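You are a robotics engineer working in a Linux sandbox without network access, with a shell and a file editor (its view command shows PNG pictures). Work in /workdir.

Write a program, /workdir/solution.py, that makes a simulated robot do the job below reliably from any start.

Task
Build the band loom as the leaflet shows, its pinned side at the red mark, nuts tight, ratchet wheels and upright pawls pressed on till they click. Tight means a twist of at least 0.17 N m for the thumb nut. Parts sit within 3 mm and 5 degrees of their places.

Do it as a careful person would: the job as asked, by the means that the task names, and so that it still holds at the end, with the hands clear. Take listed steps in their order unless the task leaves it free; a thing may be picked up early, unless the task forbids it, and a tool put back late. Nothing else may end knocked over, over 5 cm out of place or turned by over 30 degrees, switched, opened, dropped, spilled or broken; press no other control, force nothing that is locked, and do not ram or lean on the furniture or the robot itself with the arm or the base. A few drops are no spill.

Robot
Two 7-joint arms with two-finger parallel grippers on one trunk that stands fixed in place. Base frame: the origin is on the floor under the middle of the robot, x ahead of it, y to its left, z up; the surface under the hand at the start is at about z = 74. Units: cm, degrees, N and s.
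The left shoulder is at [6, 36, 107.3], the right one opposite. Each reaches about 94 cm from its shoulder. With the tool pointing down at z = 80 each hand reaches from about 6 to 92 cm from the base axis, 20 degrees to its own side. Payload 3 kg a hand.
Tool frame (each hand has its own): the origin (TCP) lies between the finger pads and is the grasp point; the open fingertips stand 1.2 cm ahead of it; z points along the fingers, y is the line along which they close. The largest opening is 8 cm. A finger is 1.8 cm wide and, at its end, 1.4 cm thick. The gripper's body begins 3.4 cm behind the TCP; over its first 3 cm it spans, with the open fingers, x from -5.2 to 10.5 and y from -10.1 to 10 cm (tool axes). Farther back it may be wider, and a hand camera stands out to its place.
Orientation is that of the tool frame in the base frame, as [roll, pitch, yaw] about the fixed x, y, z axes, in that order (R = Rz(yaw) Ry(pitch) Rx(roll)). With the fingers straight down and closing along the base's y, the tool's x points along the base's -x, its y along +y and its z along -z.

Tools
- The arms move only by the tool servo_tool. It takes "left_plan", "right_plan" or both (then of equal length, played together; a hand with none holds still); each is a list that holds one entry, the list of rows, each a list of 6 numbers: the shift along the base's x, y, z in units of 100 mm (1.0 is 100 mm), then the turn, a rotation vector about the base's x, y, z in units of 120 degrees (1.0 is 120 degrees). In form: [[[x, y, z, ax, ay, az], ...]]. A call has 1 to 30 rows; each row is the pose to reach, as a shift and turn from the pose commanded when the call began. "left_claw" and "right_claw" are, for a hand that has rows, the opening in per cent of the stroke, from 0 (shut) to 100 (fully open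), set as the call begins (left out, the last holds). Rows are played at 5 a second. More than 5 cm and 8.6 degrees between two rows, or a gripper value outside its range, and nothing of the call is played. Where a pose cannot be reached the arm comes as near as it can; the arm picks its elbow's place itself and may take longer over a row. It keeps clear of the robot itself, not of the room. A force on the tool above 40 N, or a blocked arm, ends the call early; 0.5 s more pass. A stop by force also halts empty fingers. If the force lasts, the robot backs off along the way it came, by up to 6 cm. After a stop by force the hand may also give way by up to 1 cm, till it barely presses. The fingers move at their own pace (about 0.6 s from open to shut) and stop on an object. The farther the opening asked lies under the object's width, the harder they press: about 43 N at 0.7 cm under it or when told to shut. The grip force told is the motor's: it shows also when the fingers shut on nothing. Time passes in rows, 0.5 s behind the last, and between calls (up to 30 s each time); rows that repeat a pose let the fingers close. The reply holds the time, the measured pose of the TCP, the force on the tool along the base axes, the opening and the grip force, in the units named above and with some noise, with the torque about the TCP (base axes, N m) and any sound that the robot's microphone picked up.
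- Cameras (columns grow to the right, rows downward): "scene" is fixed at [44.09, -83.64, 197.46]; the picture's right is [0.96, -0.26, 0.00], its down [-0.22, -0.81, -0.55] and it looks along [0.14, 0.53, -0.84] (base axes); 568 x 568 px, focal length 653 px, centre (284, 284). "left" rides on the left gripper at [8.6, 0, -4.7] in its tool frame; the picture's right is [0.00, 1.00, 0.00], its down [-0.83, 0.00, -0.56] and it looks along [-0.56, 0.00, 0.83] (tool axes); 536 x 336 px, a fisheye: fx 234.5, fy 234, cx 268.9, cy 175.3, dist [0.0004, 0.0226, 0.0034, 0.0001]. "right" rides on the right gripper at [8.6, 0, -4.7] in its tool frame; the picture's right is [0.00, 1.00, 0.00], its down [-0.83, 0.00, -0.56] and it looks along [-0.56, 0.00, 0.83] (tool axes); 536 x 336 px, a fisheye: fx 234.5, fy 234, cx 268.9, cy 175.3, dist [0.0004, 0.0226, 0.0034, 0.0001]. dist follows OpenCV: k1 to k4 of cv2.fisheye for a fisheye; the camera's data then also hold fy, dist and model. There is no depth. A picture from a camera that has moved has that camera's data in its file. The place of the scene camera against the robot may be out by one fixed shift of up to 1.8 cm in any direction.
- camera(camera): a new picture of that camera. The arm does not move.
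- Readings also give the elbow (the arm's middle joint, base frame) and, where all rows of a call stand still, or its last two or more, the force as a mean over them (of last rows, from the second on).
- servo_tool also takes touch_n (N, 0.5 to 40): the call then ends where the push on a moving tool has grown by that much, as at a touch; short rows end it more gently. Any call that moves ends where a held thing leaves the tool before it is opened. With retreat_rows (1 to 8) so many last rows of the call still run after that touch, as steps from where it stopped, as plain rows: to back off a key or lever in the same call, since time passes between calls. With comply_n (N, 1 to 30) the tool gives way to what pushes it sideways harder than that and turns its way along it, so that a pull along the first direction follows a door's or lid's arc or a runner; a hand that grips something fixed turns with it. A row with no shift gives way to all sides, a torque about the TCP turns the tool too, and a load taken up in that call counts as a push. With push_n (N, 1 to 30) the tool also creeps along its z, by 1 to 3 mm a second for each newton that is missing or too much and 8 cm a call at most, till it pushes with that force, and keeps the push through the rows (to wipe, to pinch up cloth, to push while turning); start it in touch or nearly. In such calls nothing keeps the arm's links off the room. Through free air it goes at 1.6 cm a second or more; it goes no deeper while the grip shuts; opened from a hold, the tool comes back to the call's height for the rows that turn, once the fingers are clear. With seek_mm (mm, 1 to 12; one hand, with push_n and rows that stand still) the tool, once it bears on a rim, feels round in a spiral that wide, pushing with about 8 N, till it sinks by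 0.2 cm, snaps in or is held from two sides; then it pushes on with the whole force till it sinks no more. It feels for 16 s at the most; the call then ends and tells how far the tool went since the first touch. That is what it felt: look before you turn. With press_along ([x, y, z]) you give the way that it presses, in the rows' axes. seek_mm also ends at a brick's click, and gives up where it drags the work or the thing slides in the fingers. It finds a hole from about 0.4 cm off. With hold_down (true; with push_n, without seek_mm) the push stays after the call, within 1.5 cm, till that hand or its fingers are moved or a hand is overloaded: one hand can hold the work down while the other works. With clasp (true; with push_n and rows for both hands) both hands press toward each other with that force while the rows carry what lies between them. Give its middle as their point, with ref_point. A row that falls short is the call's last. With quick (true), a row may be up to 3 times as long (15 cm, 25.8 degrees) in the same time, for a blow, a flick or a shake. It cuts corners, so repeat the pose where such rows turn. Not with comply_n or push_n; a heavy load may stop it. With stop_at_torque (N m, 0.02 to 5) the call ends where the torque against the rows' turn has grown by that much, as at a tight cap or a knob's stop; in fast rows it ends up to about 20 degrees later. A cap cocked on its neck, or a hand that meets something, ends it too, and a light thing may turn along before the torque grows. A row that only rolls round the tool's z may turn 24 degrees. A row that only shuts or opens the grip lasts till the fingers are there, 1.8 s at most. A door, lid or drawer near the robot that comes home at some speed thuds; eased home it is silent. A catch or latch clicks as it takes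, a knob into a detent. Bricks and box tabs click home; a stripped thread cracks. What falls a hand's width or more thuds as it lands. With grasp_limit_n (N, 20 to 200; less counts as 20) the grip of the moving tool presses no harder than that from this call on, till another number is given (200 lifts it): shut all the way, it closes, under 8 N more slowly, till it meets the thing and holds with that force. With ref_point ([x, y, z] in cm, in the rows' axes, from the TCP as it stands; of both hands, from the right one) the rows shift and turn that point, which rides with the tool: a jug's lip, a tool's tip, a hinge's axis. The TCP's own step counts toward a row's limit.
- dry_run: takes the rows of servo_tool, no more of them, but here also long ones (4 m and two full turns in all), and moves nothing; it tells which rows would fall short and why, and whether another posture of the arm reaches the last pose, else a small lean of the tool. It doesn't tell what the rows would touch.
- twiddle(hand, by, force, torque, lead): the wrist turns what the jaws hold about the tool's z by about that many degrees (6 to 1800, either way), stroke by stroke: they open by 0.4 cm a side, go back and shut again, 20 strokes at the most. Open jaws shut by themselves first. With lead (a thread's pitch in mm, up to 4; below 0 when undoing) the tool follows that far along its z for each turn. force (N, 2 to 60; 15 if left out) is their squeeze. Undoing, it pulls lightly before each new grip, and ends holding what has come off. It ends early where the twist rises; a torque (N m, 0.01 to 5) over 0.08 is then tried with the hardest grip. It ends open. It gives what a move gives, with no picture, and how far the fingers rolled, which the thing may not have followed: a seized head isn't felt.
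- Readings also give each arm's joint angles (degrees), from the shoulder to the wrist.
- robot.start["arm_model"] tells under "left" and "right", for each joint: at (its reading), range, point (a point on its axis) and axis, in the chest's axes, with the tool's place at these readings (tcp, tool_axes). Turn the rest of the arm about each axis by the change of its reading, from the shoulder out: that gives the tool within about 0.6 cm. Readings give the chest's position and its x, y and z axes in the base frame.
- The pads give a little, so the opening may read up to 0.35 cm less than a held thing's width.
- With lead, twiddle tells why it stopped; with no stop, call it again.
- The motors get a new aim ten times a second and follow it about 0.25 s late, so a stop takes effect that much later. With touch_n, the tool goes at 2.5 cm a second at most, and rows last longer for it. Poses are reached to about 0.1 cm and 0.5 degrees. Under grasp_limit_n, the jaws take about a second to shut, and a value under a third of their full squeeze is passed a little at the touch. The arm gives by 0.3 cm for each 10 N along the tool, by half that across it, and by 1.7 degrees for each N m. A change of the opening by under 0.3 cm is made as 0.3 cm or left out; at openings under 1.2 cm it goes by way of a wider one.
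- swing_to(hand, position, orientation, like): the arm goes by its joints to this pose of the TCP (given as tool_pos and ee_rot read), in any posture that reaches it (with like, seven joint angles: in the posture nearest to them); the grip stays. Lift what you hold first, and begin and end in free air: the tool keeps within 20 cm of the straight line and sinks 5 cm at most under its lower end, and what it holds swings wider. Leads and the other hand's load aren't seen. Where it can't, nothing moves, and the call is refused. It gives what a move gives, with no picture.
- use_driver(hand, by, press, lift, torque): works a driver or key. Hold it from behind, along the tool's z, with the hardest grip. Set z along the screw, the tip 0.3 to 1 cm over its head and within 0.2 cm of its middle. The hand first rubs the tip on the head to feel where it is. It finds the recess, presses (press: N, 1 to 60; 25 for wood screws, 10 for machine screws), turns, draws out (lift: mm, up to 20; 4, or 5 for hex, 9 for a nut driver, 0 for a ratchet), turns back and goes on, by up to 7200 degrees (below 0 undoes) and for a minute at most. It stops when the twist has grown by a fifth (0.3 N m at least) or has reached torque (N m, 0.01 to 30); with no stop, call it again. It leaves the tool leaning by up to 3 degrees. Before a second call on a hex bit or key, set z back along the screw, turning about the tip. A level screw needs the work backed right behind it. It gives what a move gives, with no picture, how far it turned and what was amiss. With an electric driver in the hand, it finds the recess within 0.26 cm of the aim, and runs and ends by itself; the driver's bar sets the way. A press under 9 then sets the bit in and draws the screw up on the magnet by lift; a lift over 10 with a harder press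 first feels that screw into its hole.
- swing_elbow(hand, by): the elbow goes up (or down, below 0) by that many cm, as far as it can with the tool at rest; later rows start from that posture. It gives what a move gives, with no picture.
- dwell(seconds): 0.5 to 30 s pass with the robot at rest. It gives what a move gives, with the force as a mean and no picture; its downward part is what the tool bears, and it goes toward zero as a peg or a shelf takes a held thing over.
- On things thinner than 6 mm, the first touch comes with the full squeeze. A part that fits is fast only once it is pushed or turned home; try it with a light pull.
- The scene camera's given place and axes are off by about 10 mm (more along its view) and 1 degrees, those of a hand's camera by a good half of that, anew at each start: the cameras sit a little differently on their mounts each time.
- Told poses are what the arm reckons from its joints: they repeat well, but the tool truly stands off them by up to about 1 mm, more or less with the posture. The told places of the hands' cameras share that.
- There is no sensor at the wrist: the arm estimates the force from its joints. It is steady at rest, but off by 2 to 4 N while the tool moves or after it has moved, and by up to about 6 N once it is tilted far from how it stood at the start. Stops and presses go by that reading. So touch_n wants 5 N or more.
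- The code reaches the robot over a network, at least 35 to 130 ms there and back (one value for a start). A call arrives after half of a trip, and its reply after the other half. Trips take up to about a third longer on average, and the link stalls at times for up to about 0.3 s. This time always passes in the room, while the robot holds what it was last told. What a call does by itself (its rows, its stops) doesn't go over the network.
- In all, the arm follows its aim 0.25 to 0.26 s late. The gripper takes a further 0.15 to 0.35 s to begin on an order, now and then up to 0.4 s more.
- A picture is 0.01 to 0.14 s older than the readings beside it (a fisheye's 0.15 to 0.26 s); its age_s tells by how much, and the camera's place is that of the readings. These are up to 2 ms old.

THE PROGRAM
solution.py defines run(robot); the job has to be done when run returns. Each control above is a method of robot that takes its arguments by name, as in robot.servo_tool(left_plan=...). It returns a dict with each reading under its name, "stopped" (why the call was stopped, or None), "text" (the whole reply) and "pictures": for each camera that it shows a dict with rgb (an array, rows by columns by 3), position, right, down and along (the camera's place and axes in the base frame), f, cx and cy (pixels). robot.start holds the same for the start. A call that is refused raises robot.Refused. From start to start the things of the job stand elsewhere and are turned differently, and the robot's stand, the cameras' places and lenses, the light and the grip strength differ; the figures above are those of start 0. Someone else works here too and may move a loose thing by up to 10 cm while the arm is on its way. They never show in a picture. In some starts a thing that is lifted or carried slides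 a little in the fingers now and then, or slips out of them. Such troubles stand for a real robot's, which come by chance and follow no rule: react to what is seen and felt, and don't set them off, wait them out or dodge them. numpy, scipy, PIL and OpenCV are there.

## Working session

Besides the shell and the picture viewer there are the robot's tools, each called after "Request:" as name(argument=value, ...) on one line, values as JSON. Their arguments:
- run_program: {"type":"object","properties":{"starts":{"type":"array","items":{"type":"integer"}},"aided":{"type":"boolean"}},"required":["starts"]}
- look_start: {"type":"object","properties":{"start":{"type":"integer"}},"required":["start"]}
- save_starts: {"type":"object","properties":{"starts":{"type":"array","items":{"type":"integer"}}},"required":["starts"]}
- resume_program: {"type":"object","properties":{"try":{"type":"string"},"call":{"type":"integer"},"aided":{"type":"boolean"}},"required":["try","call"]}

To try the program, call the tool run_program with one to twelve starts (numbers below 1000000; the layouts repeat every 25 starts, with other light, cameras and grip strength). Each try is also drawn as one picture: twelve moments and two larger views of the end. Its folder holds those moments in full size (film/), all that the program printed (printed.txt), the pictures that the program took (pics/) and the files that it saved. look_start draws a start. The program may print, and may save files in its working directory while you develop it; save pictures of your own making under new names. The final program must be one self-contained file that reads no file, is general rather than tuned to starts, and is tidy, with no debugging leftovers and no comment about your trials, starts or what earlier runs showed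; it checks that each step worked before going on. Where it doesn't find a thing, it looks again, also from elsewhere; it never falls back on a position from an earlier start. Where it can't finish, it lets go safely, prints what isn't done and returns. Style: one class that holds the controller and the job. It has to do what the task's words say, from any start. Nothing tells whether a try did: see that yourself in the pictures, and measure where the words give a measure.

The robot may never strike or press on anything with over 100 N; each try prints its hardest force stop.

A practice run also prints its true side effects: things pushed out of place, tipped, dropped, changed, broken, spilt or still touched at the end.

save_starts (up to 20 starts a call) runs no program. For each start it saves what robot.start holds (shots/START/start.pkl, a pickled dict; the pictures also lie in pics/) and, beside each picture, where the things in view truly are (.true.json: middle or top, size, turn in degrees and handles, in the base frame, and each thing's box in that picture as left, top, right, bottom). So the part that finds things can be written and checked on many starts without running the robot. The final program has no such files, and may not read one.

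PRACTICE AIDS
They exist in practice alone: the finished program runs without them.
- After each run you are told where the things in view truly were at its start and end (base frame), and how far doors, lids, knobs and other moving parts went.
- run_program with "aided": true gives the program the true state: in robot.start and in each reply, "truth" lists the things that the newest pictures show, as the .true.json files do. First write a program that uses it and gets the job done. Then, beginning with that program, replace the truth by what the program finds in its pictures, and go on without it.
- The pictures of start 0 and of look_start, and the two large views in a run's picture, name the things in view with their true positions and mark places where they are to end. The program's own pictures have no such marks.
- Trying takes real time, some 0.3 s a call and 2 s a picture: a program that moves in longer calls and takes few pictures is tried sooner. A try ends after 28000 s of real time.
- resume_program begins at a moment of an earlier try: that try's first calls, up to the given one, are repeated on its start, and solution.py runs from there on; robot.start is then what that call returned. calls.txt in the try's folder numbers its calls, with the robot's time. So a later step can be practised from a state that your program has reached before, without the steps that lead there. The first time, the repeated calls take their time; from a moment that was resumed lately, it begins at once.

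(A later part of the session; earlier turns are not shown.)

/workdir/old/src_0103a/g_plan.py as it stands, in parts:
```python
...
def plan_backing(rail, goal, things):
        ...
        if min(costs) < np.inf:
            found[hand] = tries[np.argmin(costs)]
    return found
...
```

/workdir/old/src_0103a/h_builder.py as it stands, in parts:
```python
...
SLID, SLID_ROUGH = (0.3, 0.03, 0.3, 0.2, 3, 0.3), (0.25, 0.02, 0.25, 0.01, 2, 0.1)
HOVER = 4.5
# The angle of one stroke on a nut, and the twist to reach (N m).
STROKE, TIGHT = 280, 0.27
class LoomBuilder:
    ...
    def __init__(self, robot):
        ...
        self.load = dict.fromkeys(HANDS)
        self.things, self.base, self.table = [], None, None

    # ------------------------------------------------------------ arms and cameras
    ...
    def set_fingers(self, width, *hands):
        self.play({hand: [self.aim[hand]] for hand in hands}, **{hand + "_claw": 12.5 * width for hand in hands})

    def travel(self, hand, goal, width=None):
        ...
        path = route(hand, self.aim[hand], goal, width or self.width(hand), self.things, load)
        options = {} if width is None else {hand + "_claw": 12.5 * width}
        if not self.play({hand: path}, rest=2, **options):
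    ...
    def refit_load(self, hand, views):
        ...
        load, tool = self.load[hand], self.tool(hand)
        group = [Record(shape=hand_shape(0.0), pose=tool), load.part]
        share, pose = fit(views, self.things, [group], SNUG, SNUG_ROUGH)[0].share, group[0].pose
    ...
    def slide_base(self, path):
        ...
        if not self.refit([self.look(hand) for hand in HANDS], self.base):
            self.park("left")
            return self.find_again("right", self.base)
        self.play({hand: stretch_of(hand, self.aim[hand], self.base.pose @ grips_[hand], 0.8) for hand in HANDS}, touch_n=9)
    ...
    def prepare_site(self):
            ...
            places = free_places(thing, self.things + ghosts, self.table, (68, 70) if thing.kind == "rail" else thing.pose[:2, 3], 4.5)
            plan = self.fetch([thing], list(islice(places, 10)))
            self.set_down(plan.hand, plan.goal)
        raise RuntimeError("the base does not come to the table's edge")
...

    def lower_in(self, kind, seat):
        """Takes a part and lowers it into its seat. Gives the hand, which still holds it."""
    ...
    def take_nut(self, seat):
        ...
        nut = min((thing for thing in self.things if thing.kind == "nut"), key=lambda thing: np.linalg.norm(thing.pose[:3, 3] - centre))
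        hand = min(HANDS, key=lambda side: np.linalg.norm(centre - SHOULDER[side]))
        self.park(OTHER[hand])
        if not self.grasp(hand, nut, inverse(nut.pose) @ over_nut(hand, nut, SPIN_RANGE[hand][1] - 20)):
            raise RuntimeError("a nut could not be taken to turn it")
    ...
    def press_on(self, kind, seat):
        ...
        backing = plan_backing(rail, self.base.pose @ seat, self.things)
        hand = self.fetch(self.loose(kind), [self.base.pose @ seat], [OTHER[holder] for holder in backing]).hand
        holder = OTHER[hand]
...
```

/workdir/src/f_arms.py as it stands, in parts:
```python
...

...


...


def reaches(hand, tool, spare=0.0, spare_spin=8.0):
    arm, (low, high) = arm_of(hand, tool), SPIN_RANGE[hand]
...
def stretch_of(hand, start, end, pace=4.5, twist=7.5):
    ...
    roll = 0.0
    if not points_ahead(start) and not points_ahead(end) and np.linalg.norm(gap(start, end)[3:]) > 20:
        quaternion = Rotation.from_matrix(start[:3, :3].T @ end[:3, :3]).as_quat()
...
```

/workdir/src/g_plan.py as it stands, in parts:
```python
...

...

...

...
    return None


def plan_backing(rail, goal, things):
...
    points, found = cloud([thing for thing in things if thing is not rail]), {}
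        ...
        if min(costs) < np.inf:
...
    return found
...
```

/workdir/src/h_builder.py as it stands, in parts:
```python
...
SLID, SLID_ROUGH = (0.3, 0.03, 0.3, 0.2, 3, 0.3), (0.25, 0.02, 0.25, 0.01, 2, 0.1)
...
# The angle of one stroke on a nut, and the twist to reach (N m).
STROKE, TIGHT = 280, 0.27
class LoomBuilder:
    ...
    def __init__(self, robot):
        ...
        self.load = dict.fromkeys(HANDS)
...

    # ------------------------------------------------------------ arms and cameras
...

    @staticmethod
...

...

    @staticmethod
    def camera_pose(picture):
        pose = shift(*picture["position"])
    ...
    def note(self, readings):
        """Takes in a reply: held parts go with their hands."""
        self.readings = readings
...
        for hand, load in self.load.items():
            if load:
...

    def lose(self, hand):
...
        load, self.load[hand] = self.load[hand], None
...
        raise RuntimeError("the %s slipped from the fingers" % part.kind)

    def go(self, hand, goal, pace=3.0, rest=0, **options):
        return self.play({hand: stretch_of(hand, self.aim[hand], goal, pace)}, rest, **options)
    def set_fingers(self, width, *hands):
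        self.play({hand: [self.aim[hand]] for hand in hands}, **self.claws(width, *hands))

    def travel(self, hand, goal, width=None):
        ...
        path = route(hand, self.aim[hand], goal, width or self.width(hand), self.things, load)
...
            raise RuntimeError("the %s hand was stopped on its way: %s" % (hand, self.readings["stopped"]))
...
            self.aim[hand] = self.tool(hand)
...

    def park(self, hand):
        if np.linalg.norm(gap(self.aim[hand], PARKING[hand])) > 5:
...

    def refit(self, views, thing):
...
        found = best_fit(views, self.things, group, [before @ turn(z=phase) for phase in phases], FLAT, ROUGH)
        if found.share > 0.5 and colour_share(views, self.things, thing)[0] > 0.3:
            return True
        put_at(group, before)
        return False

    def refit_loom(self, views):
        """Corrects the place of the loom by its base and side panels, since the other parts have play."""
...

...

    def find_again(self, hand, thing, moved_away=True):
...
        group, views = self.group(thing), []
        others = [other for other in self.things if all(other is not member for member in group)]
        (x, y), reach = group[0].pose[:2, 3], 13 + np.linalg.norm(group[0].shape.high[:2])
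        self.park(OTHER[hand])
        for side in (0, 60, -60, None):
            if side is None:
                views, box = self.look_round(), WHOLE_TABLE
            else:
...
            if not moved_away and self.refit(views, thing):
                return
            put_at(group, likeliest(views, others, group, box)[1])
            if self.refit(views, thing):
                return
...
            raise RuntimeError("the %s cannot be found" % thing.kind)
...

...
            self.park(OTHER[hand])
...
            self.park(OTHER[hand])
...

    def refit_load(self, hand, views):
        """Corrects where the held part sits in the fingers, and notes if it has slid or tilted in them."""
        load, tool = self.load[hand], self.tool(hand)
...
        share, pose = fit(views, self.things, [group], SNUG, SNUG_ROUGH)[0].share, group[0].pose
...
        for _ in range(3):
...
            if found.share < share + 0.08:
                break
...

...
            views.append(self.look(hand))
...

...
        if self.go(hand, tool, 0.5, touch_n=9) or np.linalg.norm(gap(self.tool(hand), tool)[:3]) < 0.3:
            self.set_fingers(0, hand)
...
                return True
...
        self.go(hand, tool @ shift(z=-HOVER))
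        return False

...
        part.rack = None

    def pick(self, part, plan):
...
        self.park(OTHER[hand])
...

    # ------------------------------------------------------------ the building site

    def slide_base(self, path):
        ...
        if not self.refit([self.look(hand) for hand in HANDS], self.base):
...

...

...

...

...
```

```bash
cd /workdir && grep -c "def by_passing" src/g_plan.py && grep -c "def fit_fallen" src/e_find.py && python3 - <<'E'
from ed import Edit
with Edit('src/g_plan.py') as e:
    e.sub('''def plan_backing(rail, goal, things):
    """For each hand that can hold the rail right behind a goal, the tool's pose in the rail's frame."""''','''def plan_drag(part, things, table):
    """A hand, the pose in which its shut fingers bear on a part's top, and the way to draw the part clear; or None."""
    points, own = cloud([thing for thing in things if thing is not part]), carry(part.pose, inner_points(part.shape)[0])
    others, top = cKDTree(points), own[own[:, 2] > own[:, 2].max() - 0.2]

    def freedom(way):
        on_table = min(cv2.pointPolygonTest(table.outline, tuple(point[:2] + way[:2]), True) for point in own[::7]) > 1
        blocked = min(others.query(own + share * way)[0].min() for share in (0.25, 0.5, 0.75)) < 0.9 * min(0.6, others.query(own)[0].min())
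        return (on_table and not blocked) * np.minimum(others.query(own + way)[0], 9).mean()

    ways = sorted((5 * turn(z=angle)[:3, 0] for angle in range(0, 360, 30)), key=freedom, reverse=True)
    spots = top[np.argsort(np.linalg.norm(top - top.mean(0), axis=1))[::max(1, len(top) // 5)]]
    for way, spot, lean, hand, yaw in product(ways[:3], spots, (0, -20, 20, -35), HANDS, range(0, 360, 30)):
        tool = pointing_down(spot + UP * (0.2 + fingertip_depth(lean)), yaw, lean)
        if freedom(way) and all(reaches(hand, pose, 1) and hand_room(hand, pose, 0.0, points) > 0.3
                                for pose in (moved(tool, step) for step in (0 * way, way / 2, way, 3 * UP))):
            return hand, tool, way
    return None


def plan_backing(rail, goal, things):
    """For each hand that can hold the rail right behind a goal, its hold."""''')
    e.sub('found[hand] = tries[np.argmin(costs)]','found[hand] = Record(hand=hand, hold=tries[np.argmin(costs)], width=WIDTH["rail"])')

with Edit('src/h_builder.py') as e:
    e.sub('''HOVER = 4.5
''','''# The same for a pawl, which is held by its round end, and for a part that the other hand holds.
TWISTED, TWISTED_ROUGH = (0.3, 0.1, 0.3, 0.2, 3, 4), (0.25, 0.05, 0.25, 0.01, 2, 2)
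OFFERED, OFFERED_ROUGH = (0.3, 0.3, 0.3, 1, 2, 1), (0.2, 0.2, 0.2, 0.3, 1, 0.3)
# How far before a part the hand stops to look, and how far from the other hand it turns.
HOVER, STANDOFF = 4.5, 14.0
''')
    e.sub('''        self.things, self.base, self.table = [], None, None
''','''        self.things, self.base, self.table, self.clicked = [], None, None, False
''')
    e.sub('''        self.readings = readings
        for hand, load''','''        self.readings = readings
        self.clicked |= "snap" in readings["text"] or "click" in readings["text"]
        for hand, load''')
    e.sub('''    @staticmethod
    def camera_pose''','''    @staticmethod
    def claws(width, *hands):
        return {hand + "_claw": 12.5 * min(width, OPEN) for hand in hands}

    def hand_points(self, hand):
        return carry(self.tool(hand), hand_shape(round(self.width(hand), 1)).skin)

    @staticmethod
    def camera_pose''')
    e.between('    def lose(self, hand):','    def go(self','''    def lose(self, hand):
        """Notes that a part has slipped from the fingers. That is felt late, so it is sought a little back along its way."""
        load, self.load[hand] = self.load[hand], None
        part, back = load.part, (load.origin - load.part.pose)[:2, 3]
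        x, y = part.pose[:2, 3] + unit(back) * min(6.0, np.linalg.norm(back) / 2)
        part.pose, part.lost = lying(x, y, heading(part.pose), TABLE + REST[part.kind]), True
        raise RuntimeError("the %s slipped from the fingers" % part.kind)

''')
    e.sub('''**{hand + "_claw": 12.5 * width for hand in hands})''','''**self.claws(width, *hands))''')
    e.between('''        options = {} if width is None''','    def park(','''        if not self.play({hand: path}, rest=2, **(self.claws(width, hand) if width else {})):
            raise RuntimeError("the %s hand was stopped on its way: %s" % (hand, self.readings["stopped"]))
        if (np.abs(gap(self.tool(hand), goal)) > (2,) * 3 + (10,) * 3).any():
            self.aim[hand] = self.tool(hand)
            raise RuntimeError("the %s hand fell short" % hand)

''')
    e.between('    def refit(self, views, thing):','    def refit_loom(','''    def refit(self, views, thing):
        """Corrects the place of a thing at rest, and tells whether it is about where it was thought to be."""
        members = self.group(thing)
        before = shift(*members[0].pose[:3, 3])
        group, phases = [Record(shape=NO_SHAPE, pose=before)] + members, (0, 7.5, -7.5) if members[0].kind == "wheel" else (0,)
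        found = best_fit(views, self.things, group, [before @ turn(z=phase) for phase in phases], FLAT, ROUGH)
        if found.share > 0.5 and colour_share(views, self.things, thing)[0] > 0.3:
            return True
        put_at(group, before)
        return False

''')
    e.between('    def find_again(self','    def refit_load(','''    def view_of(self, hand, point, side, height):
        """A view of a point from a height. The side is the camera's bearing, from the robot's side toward the hand's own."""
        tool = pointing_down((*point[:2], height), bearing(hand, point) + (side if hand == "right" else -side))
        self.travel(hand, clear_above(hand, tool @ shift(x=0.25 * (height - TABLE)), self.width(hand), self.things))
        return self.look(hand)

    def find_again(self, hand, thing, moved_away=True):
        """Looks for the base, a rack or what stands in them: round its old place from three sides, then all over the table."""
        group, views = self.group(thing), []
        others = [other for other in self.things if all(other is not member for member in group)]
        (x, y), reach = group[0].pose[:2, 3], 13 + np.linalg.norm(group[0].shape.high[:2])
        self.park(OTHER[hand])
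        for side in (0, 60, -60, None):
            if side is None:
                views, box = self.look_round(), WHOLE_TABLE
            else:
                views, box = views + [self.view_of(hand, (x, y), side, 99)], (x - reach, x + reach, y - reach, y + reach)
            if not moved_away and self.refit(views, thing):
                return
            put_at(group, likeliest(views, others, group, box)[1])
            if self.refit(views, thing):
                return
        if thing.kind not in WIDTH:
            raise RuntimeError("the %s cannot be found" % thing.kind)
        self.find_part(thing)

    def find_part(self, part):
        """Looks for a part that may lie anyhow: round its place, then all over the table, and closely where it shows."""
        others, (x, y) = [thing for thing in self.things if thing is not part], part.pose[:2, 3]
        reach, part.rack, part.lost = 14 + np.linalg.norm(part.shape.high[:2]), None, True
        for box in ((x - reach, x + reach, y - reach, y + reach), WHOLE_TABLE):
            hand = nearer_hand(part.pose[:3, 3])
            self.park(OTHER[hand])
            views = self.look_round() if box is WHOLE_TABLE else [self.view_of(hand, (x, y), side, 98) for side in (-90, 10, 130)]
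            part.pose = likeliest_pose(views, others, part, box)
            centre = carry(part.pose, part.shape.centre)
            hand = nearer_hand(centre)
            self.park(OTHER[hand])
            views += [self.view_of(hand, centre, side, centre[2] + 10) for side in (180, 70, -40)]
            size = 4 + np.linalg.norm(part.shape.high - part.shape.low) / 2
            part.pose = likeliest_pose(views, others, part, (centre[0] - size, centre[0] + size, centre[1] - size, centre[1] + size))
            if fit_fallen(views, self.things, part) > 0.45 and colour_share(views, self.things, part)[0] > 0.35:
                part.lost, part.astray = False, True
                return
        raise RuntimeError("the %s cannot be found" % part.kind)

''')
    e.between('''        group = [Record(shape=hand_shape(0.0), pose=tool), load.part]''','''            if found.share < share + 0.08:''','''        group = [Record(shape=NO_SHAPE, pose=tool), load.part]
        share, pose = fit(views, self.things, [group], SNUG, SNUG_ROUGH)[0].share, group[0].pose
        twists, spread = ((0, 8, -8), (TWISTED, TWISTED_ROUGH)) if load.part.kind == "pawl" else ((0,), (SLID, SLID_ROUGH))
        slides = [shift(x, 0, z) @ turn(0, tilt, twist)
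                  for (x, z), tilt, twist in product(((0, 0), (0, 0.7), (0, -0.7), (0.7, 0), (-0.7, 0)), (0, 6, -6, 12, -12), twists)]
        for _ in range(3):
            found = best_fit(views, self.things, group, [pose @ slide for slide in slides[:1 if share > 0.75 else None]], *spread)
''')
    e.between('    def grasp(self','    # ------------------------------------------------------------ the building site','''    def grasp(self, part, take):
        """Shuts a hand on a part. Tells whether it has it. From right above it, a rail's ends and the length of a
        thin part are hard to see, so these are first viewed from aside."""
        hand, opening, views = take.hand, min(take.width + GAPE, OPEN), []
        over = part.pose @ take.hold @ shift(z=-HOVER)
        if part.rack is None and part.kind in ("rail", "board", "heddle", "pinned", "plain"):
            sideways = np.copysign(55, np.mean(SPIN_RANGE[hand]) - arm_of(hand, over).spin)
            aside = over @ shift(x=9) if part.kind == "rail" else moved(over, np.array([0, 0, 2, 0, 0, sideways]))
            self.travel(hand, clear_above(hand, aside, opening, self.things), opening)
            views.append(self.look(hand))
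        self.travel(hand, over, opening)
        return self.refit(views + [self.look(hand)], part) and self.close_on(part, take)

    def close_on(self, part, take):
        """From just before a part, goes on with the fingers as wide as there is room, and shuts them. Tells whether it has it."""
        hand, tool = take.hand, part.pose @ take.hold
        points = np.vstack([cloud(self.things), self.hand_points(OTHER[hand])])
        opening = max((min(take.width + gape, OPEN) for gape in (2.6, 1.8, GAPE, TIGHT_GAPE)),
                      key=lambda width: min(room(hand_shape(round(width, 1)), tool @ shift(z=-back), points) for back in (0, 1.5, 3)))
        self.go(hand, tool @ shift(z=-HOVER + 0.5), rest=1, **self.claws(opening, hand))
        if self.go(hand, tool, 0.5, touch_n=9) or np.linalg.norm(gap(self.tool(hand), tool)[:3]) < 0.3:
            self.set_fingers(0, hand)
            if abs(self.width(hand) - take.width) < 0.25:
                return True
            self.set_fingers(opening, hand)
        self.go(hand, tool @ shift(z=-HOVER))
        return False

    def load_up(self, part, plan, origin):
        """Notes that a hand has a part. The fingers have squared it up, except in the plane of their pads."""
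        hand = plan.take.hand
        off = gap(inverse(plan.take.hold), inverse(self.tool(hand)) @ part.pose) * (1, 0, 1, 0, 1, 0)
        self.load[hand] = Record(part=part, held=moved(inverse(plan.leave.hold), off), origin=origin, slid=False)
        part.rack = None

    def pick(self, part, plan):
        """Takes a part and lifts it out of what it stands in. Tells whether that worked; if not, it looks for the part anew."""
        hand = plan.take.hand
        self.park(OTHER[hand])
        if not self.grasp(part, plan.take):
            self.find_again(hand, part) if part.rack else self.find_part(part)
            return False
        self.load_up(part, plan, part.pose)
        self.go(hand, moved(self.aim[hand], 2.5 * UP), 0.8)
        return True

    def take_over(self, part, plan):
        """One hand offers the part that it holds, and the other takes it."""
        hand, giver, opening = plan.take.hand, OTHER[plan.take.hand], min(plan.take.width + GAPE, OPEN)
        self.travel(giver, plan.first.goal @ inverse(self.load[giver].held))
        self.refit_load(giver, [self.look(giver)])
        tool = part.pose @ plan.take.hold
        if room(hand_shape(round(opening, 1)), tool, self.hand_points(giver)) < 0.1:
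            raise RuntimeError("the %s has slid in the fingers" % part.kind)
        self.travel(hand, tool @ shift(z=-STANDOFF), opening)
        self.go(hand, tool @ shift(z=-HOVER), 2.0, rest=2)
        fit([self.look(hand)], self.things, [[Record(shape=NO_SHAPE, pose=self.tool(giver)), part]], OFFERED, OFFERED_ROUGH)
        self.load[giver].held = inverse(self.tool(giver)) @ part.pose
        if not self.close_on(part, plan.take):
            self.go(hand, tool @ shift(z=-STANDOFF))
            raise RuntimeError("the %s could not be taken over" % part.kind)
        self.load_up(part, plan, self.load[giver].origin)
        self.let_go(giver, STANDOFF)
        self.park(giver)

    def let_go(self, hand, back=HOVER):
        """Opens the fingers a little and draws them off the part."""
        self.load[hand] = None
        self.set_fingers(self.width(hand) + GAPE + 0.1, hand)
        self.go(hand, self.aim[hand] @ shift(z=-back), 1.5, rest=2)

    def set_down(self, hand, goal):
        """Stands the held part on the table."""
        load = self.load[hand]
        self.travel(hand, moved(goal, 2 * UP) @ inverse(load.held))
        self.refit_load(hand, [self.look(hand)])
        self.go(hand, moved(goal, 1.5 * UP) @ inverse(load.held))
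        self.go(hand, moved(goal, -0.2 * UP) @ inverse(load.held), 0.25, touch_n=6)
        self.let_go(hand)
        load.part.pose, load.part.astray = goal, False

    def drag(self, part):
        """With shut fingers on its top, draws a part away from what leaves no room to take it."""
        plan = plan_drag(part, self.things, self.table)
        if plan is None:
            raise RuntimeError("the %s is out of reach" % part.kind)
        hand, tool, way = plan
        self.park(OTHER[hand])
        self.travel(hand, moved(tool, 2 * UP), 0.01)
        self.go(hand, moved(tool, -0.6 * UP), 0.25, touch_n=6)
        self.go(hand, moved(self.aim[hand], way), 0.5, push_n=6, press_along=[0, 0, -1])
        self.go(hand, moved(self.aim[hand], 5 * UP), 1.5, **self.claws(OPEN, hand))
        self.find_part(part)

    def fetch(self, parts, goals, hands=HANDS):
        """Takes one of some parts, first of all one that has gone astray, in a grip that serves at one of some goals.
        Gives the hand and that goal."""
        for _ in range(8):
            near = np.array([self.base.pose[0, 3] + 8, self.base.pose[1, 3] / 2])
            plans = [(plan_carry(part, goals, self.things, free_places(part, self.things, self.table, near), hands), part) for part in parts]
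            plan, part = min(plans, key=lambda pair: (pair[0] is None, not pair[1].astray, pair[0] and pair[0].cost))
            if plan is None:
                self.drag(part)
            elif self.pick(part, plan.first or plan):
                if plan.first:
                    self.take_over(part, plan)
                if any(plan.goal is goal for goal in goals):
                    return plan.take.hand, plan.goal
                self.set_down(plan.take.hand, plan.goal)
        raise RuntimeError("no %s could be taken" % parts[0].kind)

''')
    e.sub('''            self.park("left")
            return self.find_again("right", self.base)''','''            return self.find_again("right", self.base)''')
    e.sub('''            self.park("left")
            self.find_again("right", self.base)''','''            self.find_again("right", self.base)''')
    e.sub('''            plan = self.fetch([thing], list(islice(places, 10)))
            self.set_down(plan.hand, plan.goal)''','''            self.set_down(*self.fetch([thing], list(islice(places, 10))))''')
    e.between('    def insert(self','    def loose(','''    def press(self, hand, way, spiral, force):
        """Feels round for a seat and pushes the held part in. Where the other hand holds the loom, both give a little."""
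        holder = self.tool(OTHER[hand])
        self.play({hand: [self.aim[hand]] * 3}, seek_mm=spiral, push_n=force, press_along=way.tolist())
        given = gap(holder, self.tool(OTHER[hand]))[:3] * (1, 1, 0)
        put_at(self.group(self.base), moved(self.base.pose, given))
        self.aim[OTHER[hand]] = moved(self.aim[OTHER[hand]], given)

    def insert(self, hand, seat, clicks=False):
        """Leads the held part into its seat, feeling round for it if need be, till it is home and, if it is to, has clicked."""
        load = self.load[hand]
        part, entry = load.part, ENTRY[load.part.kind]

        def home():
            return (inverse(self.base.pose @ seat) @ part.pose)[2, 3] < (0.6 if clicks else 0.3) and (self.clicked or not clicks)

        for spiral in (3, 4, 6):
            self.sight(hand, seat)
            goal = self.base.pose @ seat
            way, others = -goal[:3, 2], cloud([thing for thing in self.things if thing is not part])
            if load.slid and (part.kind == "rail" or hold_cost(hand, part, goal, inverse(load.held), others) == np.inf):
                raise RuntimeError("the %s has slid in the fingers" % part.kind)
            self.line_up(hand, goal @ shift(z=entry + 0.4), way)
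            start, self.clicked = self.aim[hand], False
            self.go(hand, moved(start, way * (entry + 0.55)), 0.25, touch_n=7)
            for _ in range(1 + clicks):
                if not home():
                    self.press(hand, way, spiral, 30 if clicks else 8)
            if home():
                return
            self.go(hand, moved(start, -0.6 * way), 0.5, rest=2)
        raise RuntimeError("the %s did not go home" % part.kind)

''')
    e.between('    def lower_in(self','    # ------------------------------------------------------------ nuts','''    def leave_seated(self, hand, seat, back=HOVER):
        """Lets go of a part that is in its seat, and gives the part."""
        part = self.load[hand].part
        part.rack, part.pose, part.astray = self.base, self.base.pose @ seat, False
        self.let_go(hand, back)
        return part

    def sits(self, views, part):
        """Whether a seated part is seen in its seat."""
        seat = inverse(self.base.pose) @ part.pose
        self.refit_loom(views)
        found = fit(views, self.things, [[part]], (0.15, 0.15, 0.15, 2, 2, 3), (0.1, 0.1, 0.1, 0.5, 0.5, 2))[0]
        off, part.pose = gap(np.eye(4), inverse(self.base.pose @ seat) @ part.pose), self.base.pose @ seat
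        return found.share > 0.4 and (np.abs(off[:5]) < (0.6, 0.6, 0.6, 5, 5)).all()

    def confirm(self, hand, part):
        """Looks again from two sides at a part that was not seen in its seat. If it isn't there, it is lost."""
        if not any(self.sits([self.view_of(hand, part.pose[:3, 3], side, 94)], part) for side in (0, 90)):
            part.rack, part.lost = None, True
            raise RuntimeError("the %s is not in its seat" % part.kind)

    def set_in(self, kind, seat):
        hand, _ = self.fetch(self.loose(kind), [self.base.pose @ seat])
        self.insert(hand, seat)
        part = self.leave_seated(hand, seat)
        if not self.sits([self.look(hand)], part):
            self.confirm(hand, part)

''')
    e.sub('''        hand = min(HANDS, key=lambda side: np.linalg.norm(centre - SHOULDER[side]))
        self.park(OTHER[hand])
        if not self.grasp(hand, nut, inverse(nut.pose) @ over_nut(hand, nut, SPIN_RANGE[hand][1] - 20)):''','''        hand = nearer_hand(centre)
        self.park(OTHER[hand])
        hold = inverse(nut.pose) @ over_nut(hand, nut, SPIN_RANGE[hand][1] - 20)
        if not self.grasp(nut, Record(hand=hand, hold=hold, width=WIDTH["nut"])):''')
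    e.between('    def turn_nut(self','    def run_down(','''    def roll_over(self, hand, nut, spin, **options):
        """Rolls the hand over a nut till its last joint stands at an angle."""
        first = arm_of(hand, self.aim[hand]).spin
        rolls = np.linspace(first, spin, int(abs(spin - first) / 23) + 2)
        return self.play({hand: [over_nut(hand, nut, roll) for roll in rolls]}, **options)

    def wind_back(self, hand, nut, spin):
        """Opens the fingers and rolls them round a nut."""
        self.set_fingers(WIDTH["nut"] + GAPE, hand)
        if not self.roll_over(hand, nut, spin, rest=1):
            raise RuntimeError("the hand cannot turn round a nut")

    def turn_nut(self, hand, nut, angle):
        """Turns a nut clockwise in one stroke. Tells whether no twist stopped that."""
        high = SPIN_RANGE[hand][1] - 20
        if arm_of(hand, self.aim[hand]).spin < high - 10:
            self.wind_back(hand, nut, high)
        if self.width(hand) > WIDTH["nut"] + 0.3:
            self.set_fingers(0, hand)
        if abs(self.width(hand) - WIDTH["nut"]) > 0.3:
            raise RuntimeError("the fingers missed a nut")
        free = self.roll_over(hand, nut, high - angle, stop_at_torque=0.3)
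        nut.pose = nut.pose @ shift(z=-min(self.nut_height(nut), PITCH * (high - arm_of(hand, self.tool(hand)).spin) / 360))
        return free

''')
    e.sub('''                self.set_fingers(WIDTH["nut"] + GAPE, hand)
                self.note(self.robot.twiddle(''','''                self.wind_back(hand, nut, np.mean(SPIN_RANGE[hand]))
                self.note(self.robot.twiddle(''')
    e.between('''        hand = self.fetch(self.loose(kind), [self.base.pose @ seat], [OTHER''','    # ------------------------------------------------------------ the whole job','''        hand, _ = self.fetch(self.loose(kind), [self.base.pose @ seat], [OTHER[holder] for holder in backing])
        holder = OTHER[hand]
        self.park(hand)
        self.swing(hand, AHEAD[hand], AHEAD_POSTURE)
        self.hover(hand, seat)
        if not self.grasp(rail, backing[holder]):
            raise RuntimeError("the loom could not be held")
        self.insert(hand, seat, clicks=True)
        part = self.leave_seated(hand, seat, 3.0)
        self.let_go(holder)
        sits = self.sits([self.look(side) for side in HANDS], part)
        self.clear_hands()
        if not sits:
            self.confirm(hand, part)

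''')
    e.between('    def put_away(self','    def assemble(','''    def put_away(self, hand):
        """Stands the held part on a free place where it can be taken anew, or else lays it back where it came from."""
        load = self.load[hand]
        part, grip = load.part, Record(width=self.width(hand), gape=GAPE)
        points = cloud([thing for thing in self.things if thing is not part])
        for rest in free_places(part, self.things, self.table, self.base.pose[:2, 3] + (10, 0), 3.5):
            for _, likeness in likenesses(part.kind):
                if (hold_cost(hand, part, rest @ likeness, inverse(load.held), points, grip) < 2.5
                        and any(hold.cost < 2.5 for hold in holds(part, rest, points, choices_for(part.kind)).values())):
                    self.set_down(hand, rest @ likeness)
                    part.pose = rest
                    return
        self.set_down(hand, load.origin)
        part.lost = True

    def clear_hands(self):
        """Empties the hands and takes them out of the way, from wherever they are."""
        for hand in HANDS:
            if not self.load[hand] and self.aim[hand][2, 3] < 95 and not points_ahead(self.aim[hand]):
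                self.let_go(hand)
                self.go(hand, within_reach(hand, moved(self.aim[hand], max(0.0, 96 - self.aim[hand][2, 3]) * UP)))
        for hand in sorted(HANDS, key=lambda side: (points_ahead(self.aim[side]), bool(self.load[side]))):
            if points_ahead(self.aim[hand]):
                self.go(hand, self.aim[hand] @ shift(z=-2.5), 0.5)
                self.travel(hand, AHEAD[hand])
            if points_ahead(self.aim[hand]) or np.abs(self.readings[hand + "_joint angles"][:5:2]).max() > 88:
                self.swing(hand, PARKING[hand], DOWN_POSTURE)
            if self.load[hand]:
                self.put_away(hand)
            self.park(hand)

    def attempt(self, action, *arguments):
        """Does one step. After a mishap it clears the hands, looks for what is lost and at the loom, and tries again.
        Tells whether the step is done."""
        for failures in range(6):
            try:
                if failures:
                    self.clear_hands()
                    for part in self.things:
                        if part.lost:
                            self.find_part(part)
                    self.find_again("right", self.base, moved_away=False)
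                action(*arguments)
                return True
            except (RuntimeError, self.robot.Refused) as mishap:
                print("Mishap: %s." % mishap)
        return False

    def build(self):
        self.survey()
        left = list(STEPS)
        if self.attempt(self.prepare_site):
            while left and self.attempt(self.assemble, *left[0]):
                left.pop(0)
        self.clear_hands()
        print("Not done: %s." % ", ".join("%s %s" % step[:2] for step in left) if left else "The loom is built.")

''')
with Edit('src/f_arms.py') as e:
    e.sub('''def reaches(''','''def nearer_hand(point):
    return "left" if point[1] > 0 else "right"


def points_ahead(tool):
    return tool[0, 2] > 0.88


def reaches(''')
    e.sub('if max(start[0, 2], end[0, 2]) < 0.88 and','if not points_ahead(start) and not points_ahead(end) and')
E
python3 mk.py final && python3 -m pyflakes solution.py 2>/dev/null | head
```

```text
1
1
```

```bash
cd /workdir && ls && wc -l src/*.py dev_tail.py fake.py mk.py && cat mk.py dev_tail.py fake.py
```

```text
ba.py
data.py
dev.py
dev_tail.py
e1.py
e2.py
e3.py
e4.py
e5.py
ed.py
fake.py
geo.py
he0.pkl
ik.py
m1.pkl
m2.pkl
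mk.py
mont.py
mount0.pkl
old
ortho.py
pics
rect.py
runs
s1.py
s2.py
s3.py
scan.py
scenes.pkl
scenes25.pkl
shots
solution.py
src
start0
t1.py
t10.py
t11.py
t12.py
t13.py
t14.py
t15.py
t16.py
t17.py
t18.py
t19.py
t2.py
t20.py
t21.py
t22.py
t23.py
t24.py
t25.py
t26.py
t27.py
t28.py
t29.py
t3.py
t30.py
t31.py
t32.py
t33.py
t4.py
t5.py
t6.py
t7.py
t8.py
t9.py
tab.py
v
xlib.py
    87 src/a_geometry.py
   254 src/b_shapes.py
    52 src/c_camera.py
   164 src/d_fit.py
   243 src/e_find.py
    69 src/f_arms.py
   387 src/g_plan.py
   672 src/h_builder.py
   203 dev_tail.py
    53 fake.py
     8 mk.py
  2192 total
import glob,sys
src=''.join(open(f).read() for f in sorted(glob.glob('/workdir/src/*.py')))
if len(sys.argv)>1 and sys.argv[1]=='final': pass
else:
    cfg=dict(a.split('=') if '=' in a else (a,1) for a in sys.argv[1:])
    src+=open('/workdir/dev_tail.py').read().replace('__CONFIG__',repr(cfg))
compile(src,'solution.py','exec')
open('/workdir/solution.py','w').write(src)


# ======== development harness
import pickle, time, os, traceback
DEV = Record(calls=0, t0=time.process_time(), n=0, saved=-1, quiet=False)
CONFIG = __CONFIG__
say = print
LOG = open('log.txt', 'w', buffering=1)


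def print(*a):
    say(*a, file=LOG)
    if str(a[0]).startswith(('Mishap', 'Not done', 'The loom')):
        say('#%d' % DEV.calls, a[0][:110])
        if a[0].startswith('Mishap') and CONFIG.get('strict') and 'slipped' not in a[0]:
            raise SystemExit


class Counting:
    def __init__(self, robot):
        self._r, self.start, self.Refused = robot, robot.start, robot.Refused

    def __getattr__(self, name):
        def call(**k):
            DEV.calls += 1
            r = getattr(self._r, name)(**k)
            opts = {a: b for a, b in k.items() if not a.endswith('_plan')}
            if name not in ('camera', 'dwell') and (CONFIG.get('verbose') and opts or r.get('stopped') or name != 'servo_tool'):
                hs = [h for h in HANDS if h + '_plan' in k or k.get('hand') == h]
                print('   #%d %s %s stop=%s %s' % (DEV.calls, name, opts, (r.get('stopped') or '-')[:CONFIG.get('text') and 400 or 70], ' '.join(
                    '%s p%s F%s w%.2f' % (h[0], r.get(h + '_tool_pos'), r.get(h + '_force'), r.get(h + '_width', 0)) for h in hs)))
            if name not in ('camera', 'dwell'):
                extra = [l for l in r.get('text', '').split('\n') if l.strip() and not l.strip().startswith(('left', 'right', 't:', 'chest'))]
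                if extra and (CONFIG.get('text') or name != 'servo_tool' or 'push_n' in k or any(w in ' '.join(extra).lower() for w in ('sound', 'click', 'thud', 'short', 'crack'))):
                    print('   #%d TEXT %s' % (DEV.calls, ' | '.join(extra)[:500]))
            return r
        return call


def rnd(a, n=2):
    return np.round(np.asarray(a, float), n).tolist()


def draw(view, things, which, name):
    im = cv2.resize(np.ascontiguousarray(view.rgb[:, :, ::-1]), None, fx=2, fy=2, interpolation=cv2.INTER_CUBIC)
    for w in which:
        t = trace(view, things, w, w.pose)
        if t is not None:
            f, c = nearest_edge(t.change, np.zeros(len(t.weight)), 2.0)
            for p, ff, cc in zip(t.pixels, f, c):
                cv2.circle(im, tuple(np.rint(((p + .5) * 2 - .5) * 16).astype(int)), 10, (0, 255, 0) if abs(ff) < .8 and cc > .3 else (255, 0, 255), -1, cv2.LINE_AA, 4)
    cv2.imwrite(name, im)


_fit, _colour_share = fit, colour_share


def fit(views, things, groups, spread, rough=None, mounts=()):
    before = [g[0].pose.copy() for g in groups]
    if len(views) < 5 and CONFIG.get('save') and DEV.saved != DEV.calls:
        for v in views:
            v.__dict__.pop('tints', None)
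        slim = [Record(**{k: x for k, x in v.__dict__.items() if k not in ('image', 'shades')}, shades=[Record(pose=s.pose, shape=s.shape) for s in v.shades]) for v in views]
        DEV.saved = DEV.calls
        pickle.dump((slim, things, groups, spread, rough), open('fit_%03d_%d.pkl' % (DEV.calls, DEV.n), 'wb'))
    out = _fit(views, things, groups, spread, rough, mounts)
    if len(views) < 5 and not DEV.quiet:
        for g, b, o in zip(groups, before, out):
            print('   #%d fit%d %s share %.2f n%.0f step %s' % (DEV.calls, DEV.n, getattr(g[0], 'kind', None) or 'held ' + g[-1].kind, o.share, o.support, rnd(gap(np.eye(4), inverse(b) @ g[0].pose))))
        if CONFIG.get('save'):
            for i, v in enumerate(views):
                draw(v, things, [t for g in groups for t in g], 'fit_%03d_%d_%d.jpg' % (DEV.calls, DEV.n, i))
        DEV.n += 1
    return out


_best_fit = best_fit


def best_fit(views, things, group, starts, spread, rough):
    DEV.quiet, before = True, group[0].pose.copy()
    o = _best_fit(views, things, group, starts, spread, rough)
    DEV.quiet, g = False, group
    print('   #%d best%d of %d %s share %.2f n%.0f step %s' % (DEV.calls, DEV.n, len(starts), getattr(g[0], 'kind', None) or 'held ' + g[-1].kind, o.share, o.support, rnd(gap(np.eye(4), inverse(before) @ g[0].pose))))
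    if CONFIG.get('save') and len(views) < 5:
        for i, v in enumerate(views):
            draw(v, things, g, 'fit_%03d_%d_%d.jpg' % (DEV.calls, DEV.n, i))
    DEV.n += 1
    return o


def colour_share(views, things, thing):
    out = _colour_share(views, things, thing)
    print('   #%d colour %s %.2f n%d' % (DEV.calls, thing.kind, *out))
    return out


class Dev(LoomBuilder):
    def save(self, tag):
        state = {k: v for k, v in self.__dict__.items() if k != 'robot'}
        state['readings'] = {k: v for k, v in self.readings.items() if k != 'pictures'}
        pickle.dump((state, DEV.calls), open('ck_%s.pkl' % tag, 'wb'))
        print('== %s: call %d t=%.0f cpu=%.0f' % (tag, DEV.calls, self.readings['t'], time.process_time() - DEV.t0))
        if CONFIG.get('until') == tag:
            raise SystemExit

    def survey(self):
        if not self.things:
            super().survey()

    def prepare_site(self):
        if not hasattr(self, 'sited'):
            self.save('site')
            super().prepare_site()
            self.sited = 0

    def assemble(self, action, kind, seat):
        k = [i for i, s in enumerate(STEPS) if s[2] is seat][0]
        if k >= self.sited:
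            self.save('%02d' % k)
            print('   step', action, kind)
            super().assemble(action, kind, seat)
            self.sited = k + 1

    def find_again(self, hand, thing, **k):
        old = thing.pose.copy()
        print('   FIND AGAIN', thing.kind)
        super().find_again(hand, thing, **k)
        print('   found %s moved %s' % (thing.kind, rnd(gap(old, thing.pose), 1)))

    def clear_hands(self):
        super().clear_hands()
        lost = self.__dict__.pop('lost', None)
        if lost:
            views = self.look_round()
            slim = [Record(**{k: x for k, x in v.__dict__.items() if k != 'image'}) for v in views]
            pickle.dump((slim, self.things, lost), open('drop_%03d.pkl' % DEV.calls, 'wb'))
            for i, v in enumerate(views):
                cv2.imwrite('drop_%03d_%d.jpg' % (DEV.calls, i), v.rgb[:, :, ::-1])
            for hand in HANDS:
                self.park(hand)

    def lose(self, hand):
        load = self.load[hand]
        self.lost = (load.part, load.part.pose.copy(), load.origin)
        print('   LOST %s at %s from %s' % (load.part.kind, rnd(load.part.pose[:3, 3], 1), rnd(load.origin[:3, 3], 1)))
        super().lose(hand)

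    def misfit(self, views, part):
        off, share = super().misfit(views, part)
        print('   #%d misfit %s %s share %.2f' % (DEV.calls, part.kind, rnd(off), share))
        return off, share

    def refit_load(self, hand, views):
        old = self.load[hand].held
        super().refit_load(hand, views)
        step = gap(np.eye(4), self.load[hand].held @ inverse(old))
        print('   #%d held %s %s%s' % (DEV.calls, self.load[hand].part.kind, rnd(step), ' SLID' if self.load[hand].slid else ''))

    def pick(self, part, plan):
        t = part.pose @ plan.take
        print('   pick %s %s at %s z%s cost %.1f -> %s' % (part.kind, plan.hand, rnd(t[:3, 3], 1), rnd(t[:3, 2]), plan.cost, rnd(plan.goal[:3, 3], 1)))
        return super().pick(part, plan)

    def seated(self, hand, seat):
        p = self.load[hand].part
        print('   seated %s off %s' % (p.kind, rnd(gap(np.eye(4), inverse(self.base.pose @ seat) @ p.pose)[:3])))
        return super().seated(hand, seat)

    def line_up(self, hand, goal, way):
        n = DEV.calls
        super().line_up(hand, goal, way)
        print('   #%d lined up in %d: miss %s' % (DEV.calls, DEV.calls - n, rnd(gap(self.load[hand].part.pose, goal), 3)))


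def run(robot):
    robot = Counting(robot)
    if CONFIG.get('from'):
        b = Dev.__new__(Dev)
        state, DEV.calls = pickle.load(open('/workdir/runs/' + CONFIG['from'], 'rb'))
        b.__dict__.update(state)
        b.robot = robot
        if 'sited' in CONFIG:
            b.sited = int(CONFIG['sited'])
        if not hasattr(b.table, 'outline'):
            b.table = Record(outline=b.table, clutter=np.zeros((0, 2)))
        for t in b.things:
            t.shape = SHAPES[t.kind]
    else:
        b = Dev(robot)
    try:
        if CONFIG.get('script'):
            exec(open('/workdir/' + CONFIG['script']).read(), globals() | {'b': b})
        else:
            b.build()
        b.save('end')
    except SystemExit:
        pass
    except Exception:
        print('FAILED')
        traceback.print_exc(limit=-6, file=LOG)
        say('FAILED', getattr(b, 'sited', None), traceback.format_exc().strip().split('\n')[-1][:200])
        b.save('fail')
"""Offline check of the planning: a builder whose arms follow at once and whose eyes agree."""
import dev,pickle,sys,time,traceback
G=dev.lib('abcdefgh'); globals().update(G)
SC=pickle.load(open('scenes.pkl','rb'))
G['fit']=lambda *a,**k:[Record(share=1)]
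class Fake(LoomBuilder):
    def __init__(self,sc):
        self.robot=self; self.aim={'left':pointing_down((72,44,105),-180,-18),'right':pointing_down((72,-18,105),180,-18)}
        self.load=dict.fromkeys(HANDS); self.w=dict.fromkeys(HANDS,8.0); self.readings={'stopped':None,'text':'snap'}; self.txt=''; self.target=0.6
        self.things=[]; rack=None
        for k,p in sc['things']:
            t=new_thing(k,p.copy(),rack if k in('pinned','plain','heddle','board','warp','cloth','roller') else None); self.things.append(t)
            if k in RACKED: rack=t
        self.base,self.table=self.things[0],Record(outline=sc['hull'],clutter=np.zeros((0,2)))
    def tool(self,h): return self.aim[h]
    def width(self,h): return self.w[h]
    def survey(self): pass
    def look(self,h): return None
    def refit(self,v,t): self.target=WIDTH.get(t.kind,0.6); return True
    def refit_load(self,h,v): pass
    def misfit(self,*a): pass
    def refit_loom(self,*a): pass
    def twiddle(self,**k): return {'stopped':'torque asked','text':''}
    def swing(self,h,goal,posture): self.aim[h]=goal; self.note(self.readings)
    def play(self,paths,rest=0,**o):
        for h,path in paths.items():
            last=self.aim[h]
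            for p in path:
                g=gap(last,p); roll=np.linalg.norm(np.cross(g[3:],p[:3,2]))<0.5
                if np.linalg.norm(g[:3])>5 or np.linalg.norm(g[3:])>(24 if roll else 8.6): self.txt+=' BIGSTEP'
                if p[2,2]<-.5 and (np.linalg.norm(wrist(h,p)[0])>STRETCH+.6): self.txt+=' FAR'; 
                last=p
            self.aim[h]=path[-1]
            if h+'_claw' in o: self.w[h]=o[h+'_claw']/12.5 or self.target
        self.note({'stopped':None,'text':'heard: snap'}); return True
    def pick(self,part,plan):
        z=(part.pose@plan.take)[:3,2]
        self.txt+=' %s:%s%.0f'%(part.kind[:3],plan.hand[0].upper(),np.degrees(np.arccos(min(1,-z[2]))))
        return super().pick(part,plan)
    def set_down(self,h,g): self.txt+='>(%.0f,%.0f)'%tuple(g[:2,3]); super().set_down(h,g)
    def slide_base(self,path):
        super().slide_base(path); self.txt+=' slide(%.0f,%.0f,%.0f)'%(*self.base.pose[:2,3],heading(self.base.pose))
if __name__=='__main__':
  for s in [int(a) for a in sys.argv[1:]] or list(SC):
    b=Fake(SC[s]); t0=time.time()
    try:
        b.prepare_site()
        for st in STEPS: b.assemble(*st)
    except Exception as e:
        b.txt+=' FAIL '+repr(e)
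        if not isinstance(e,RuntimeError): traceback.print_exc(limit=-3)
    import re
    print(s,'%.0fs'%(time.time()-t0),re.sub(r'( FAR)+',' FAR',b.txt),flush=True)
```

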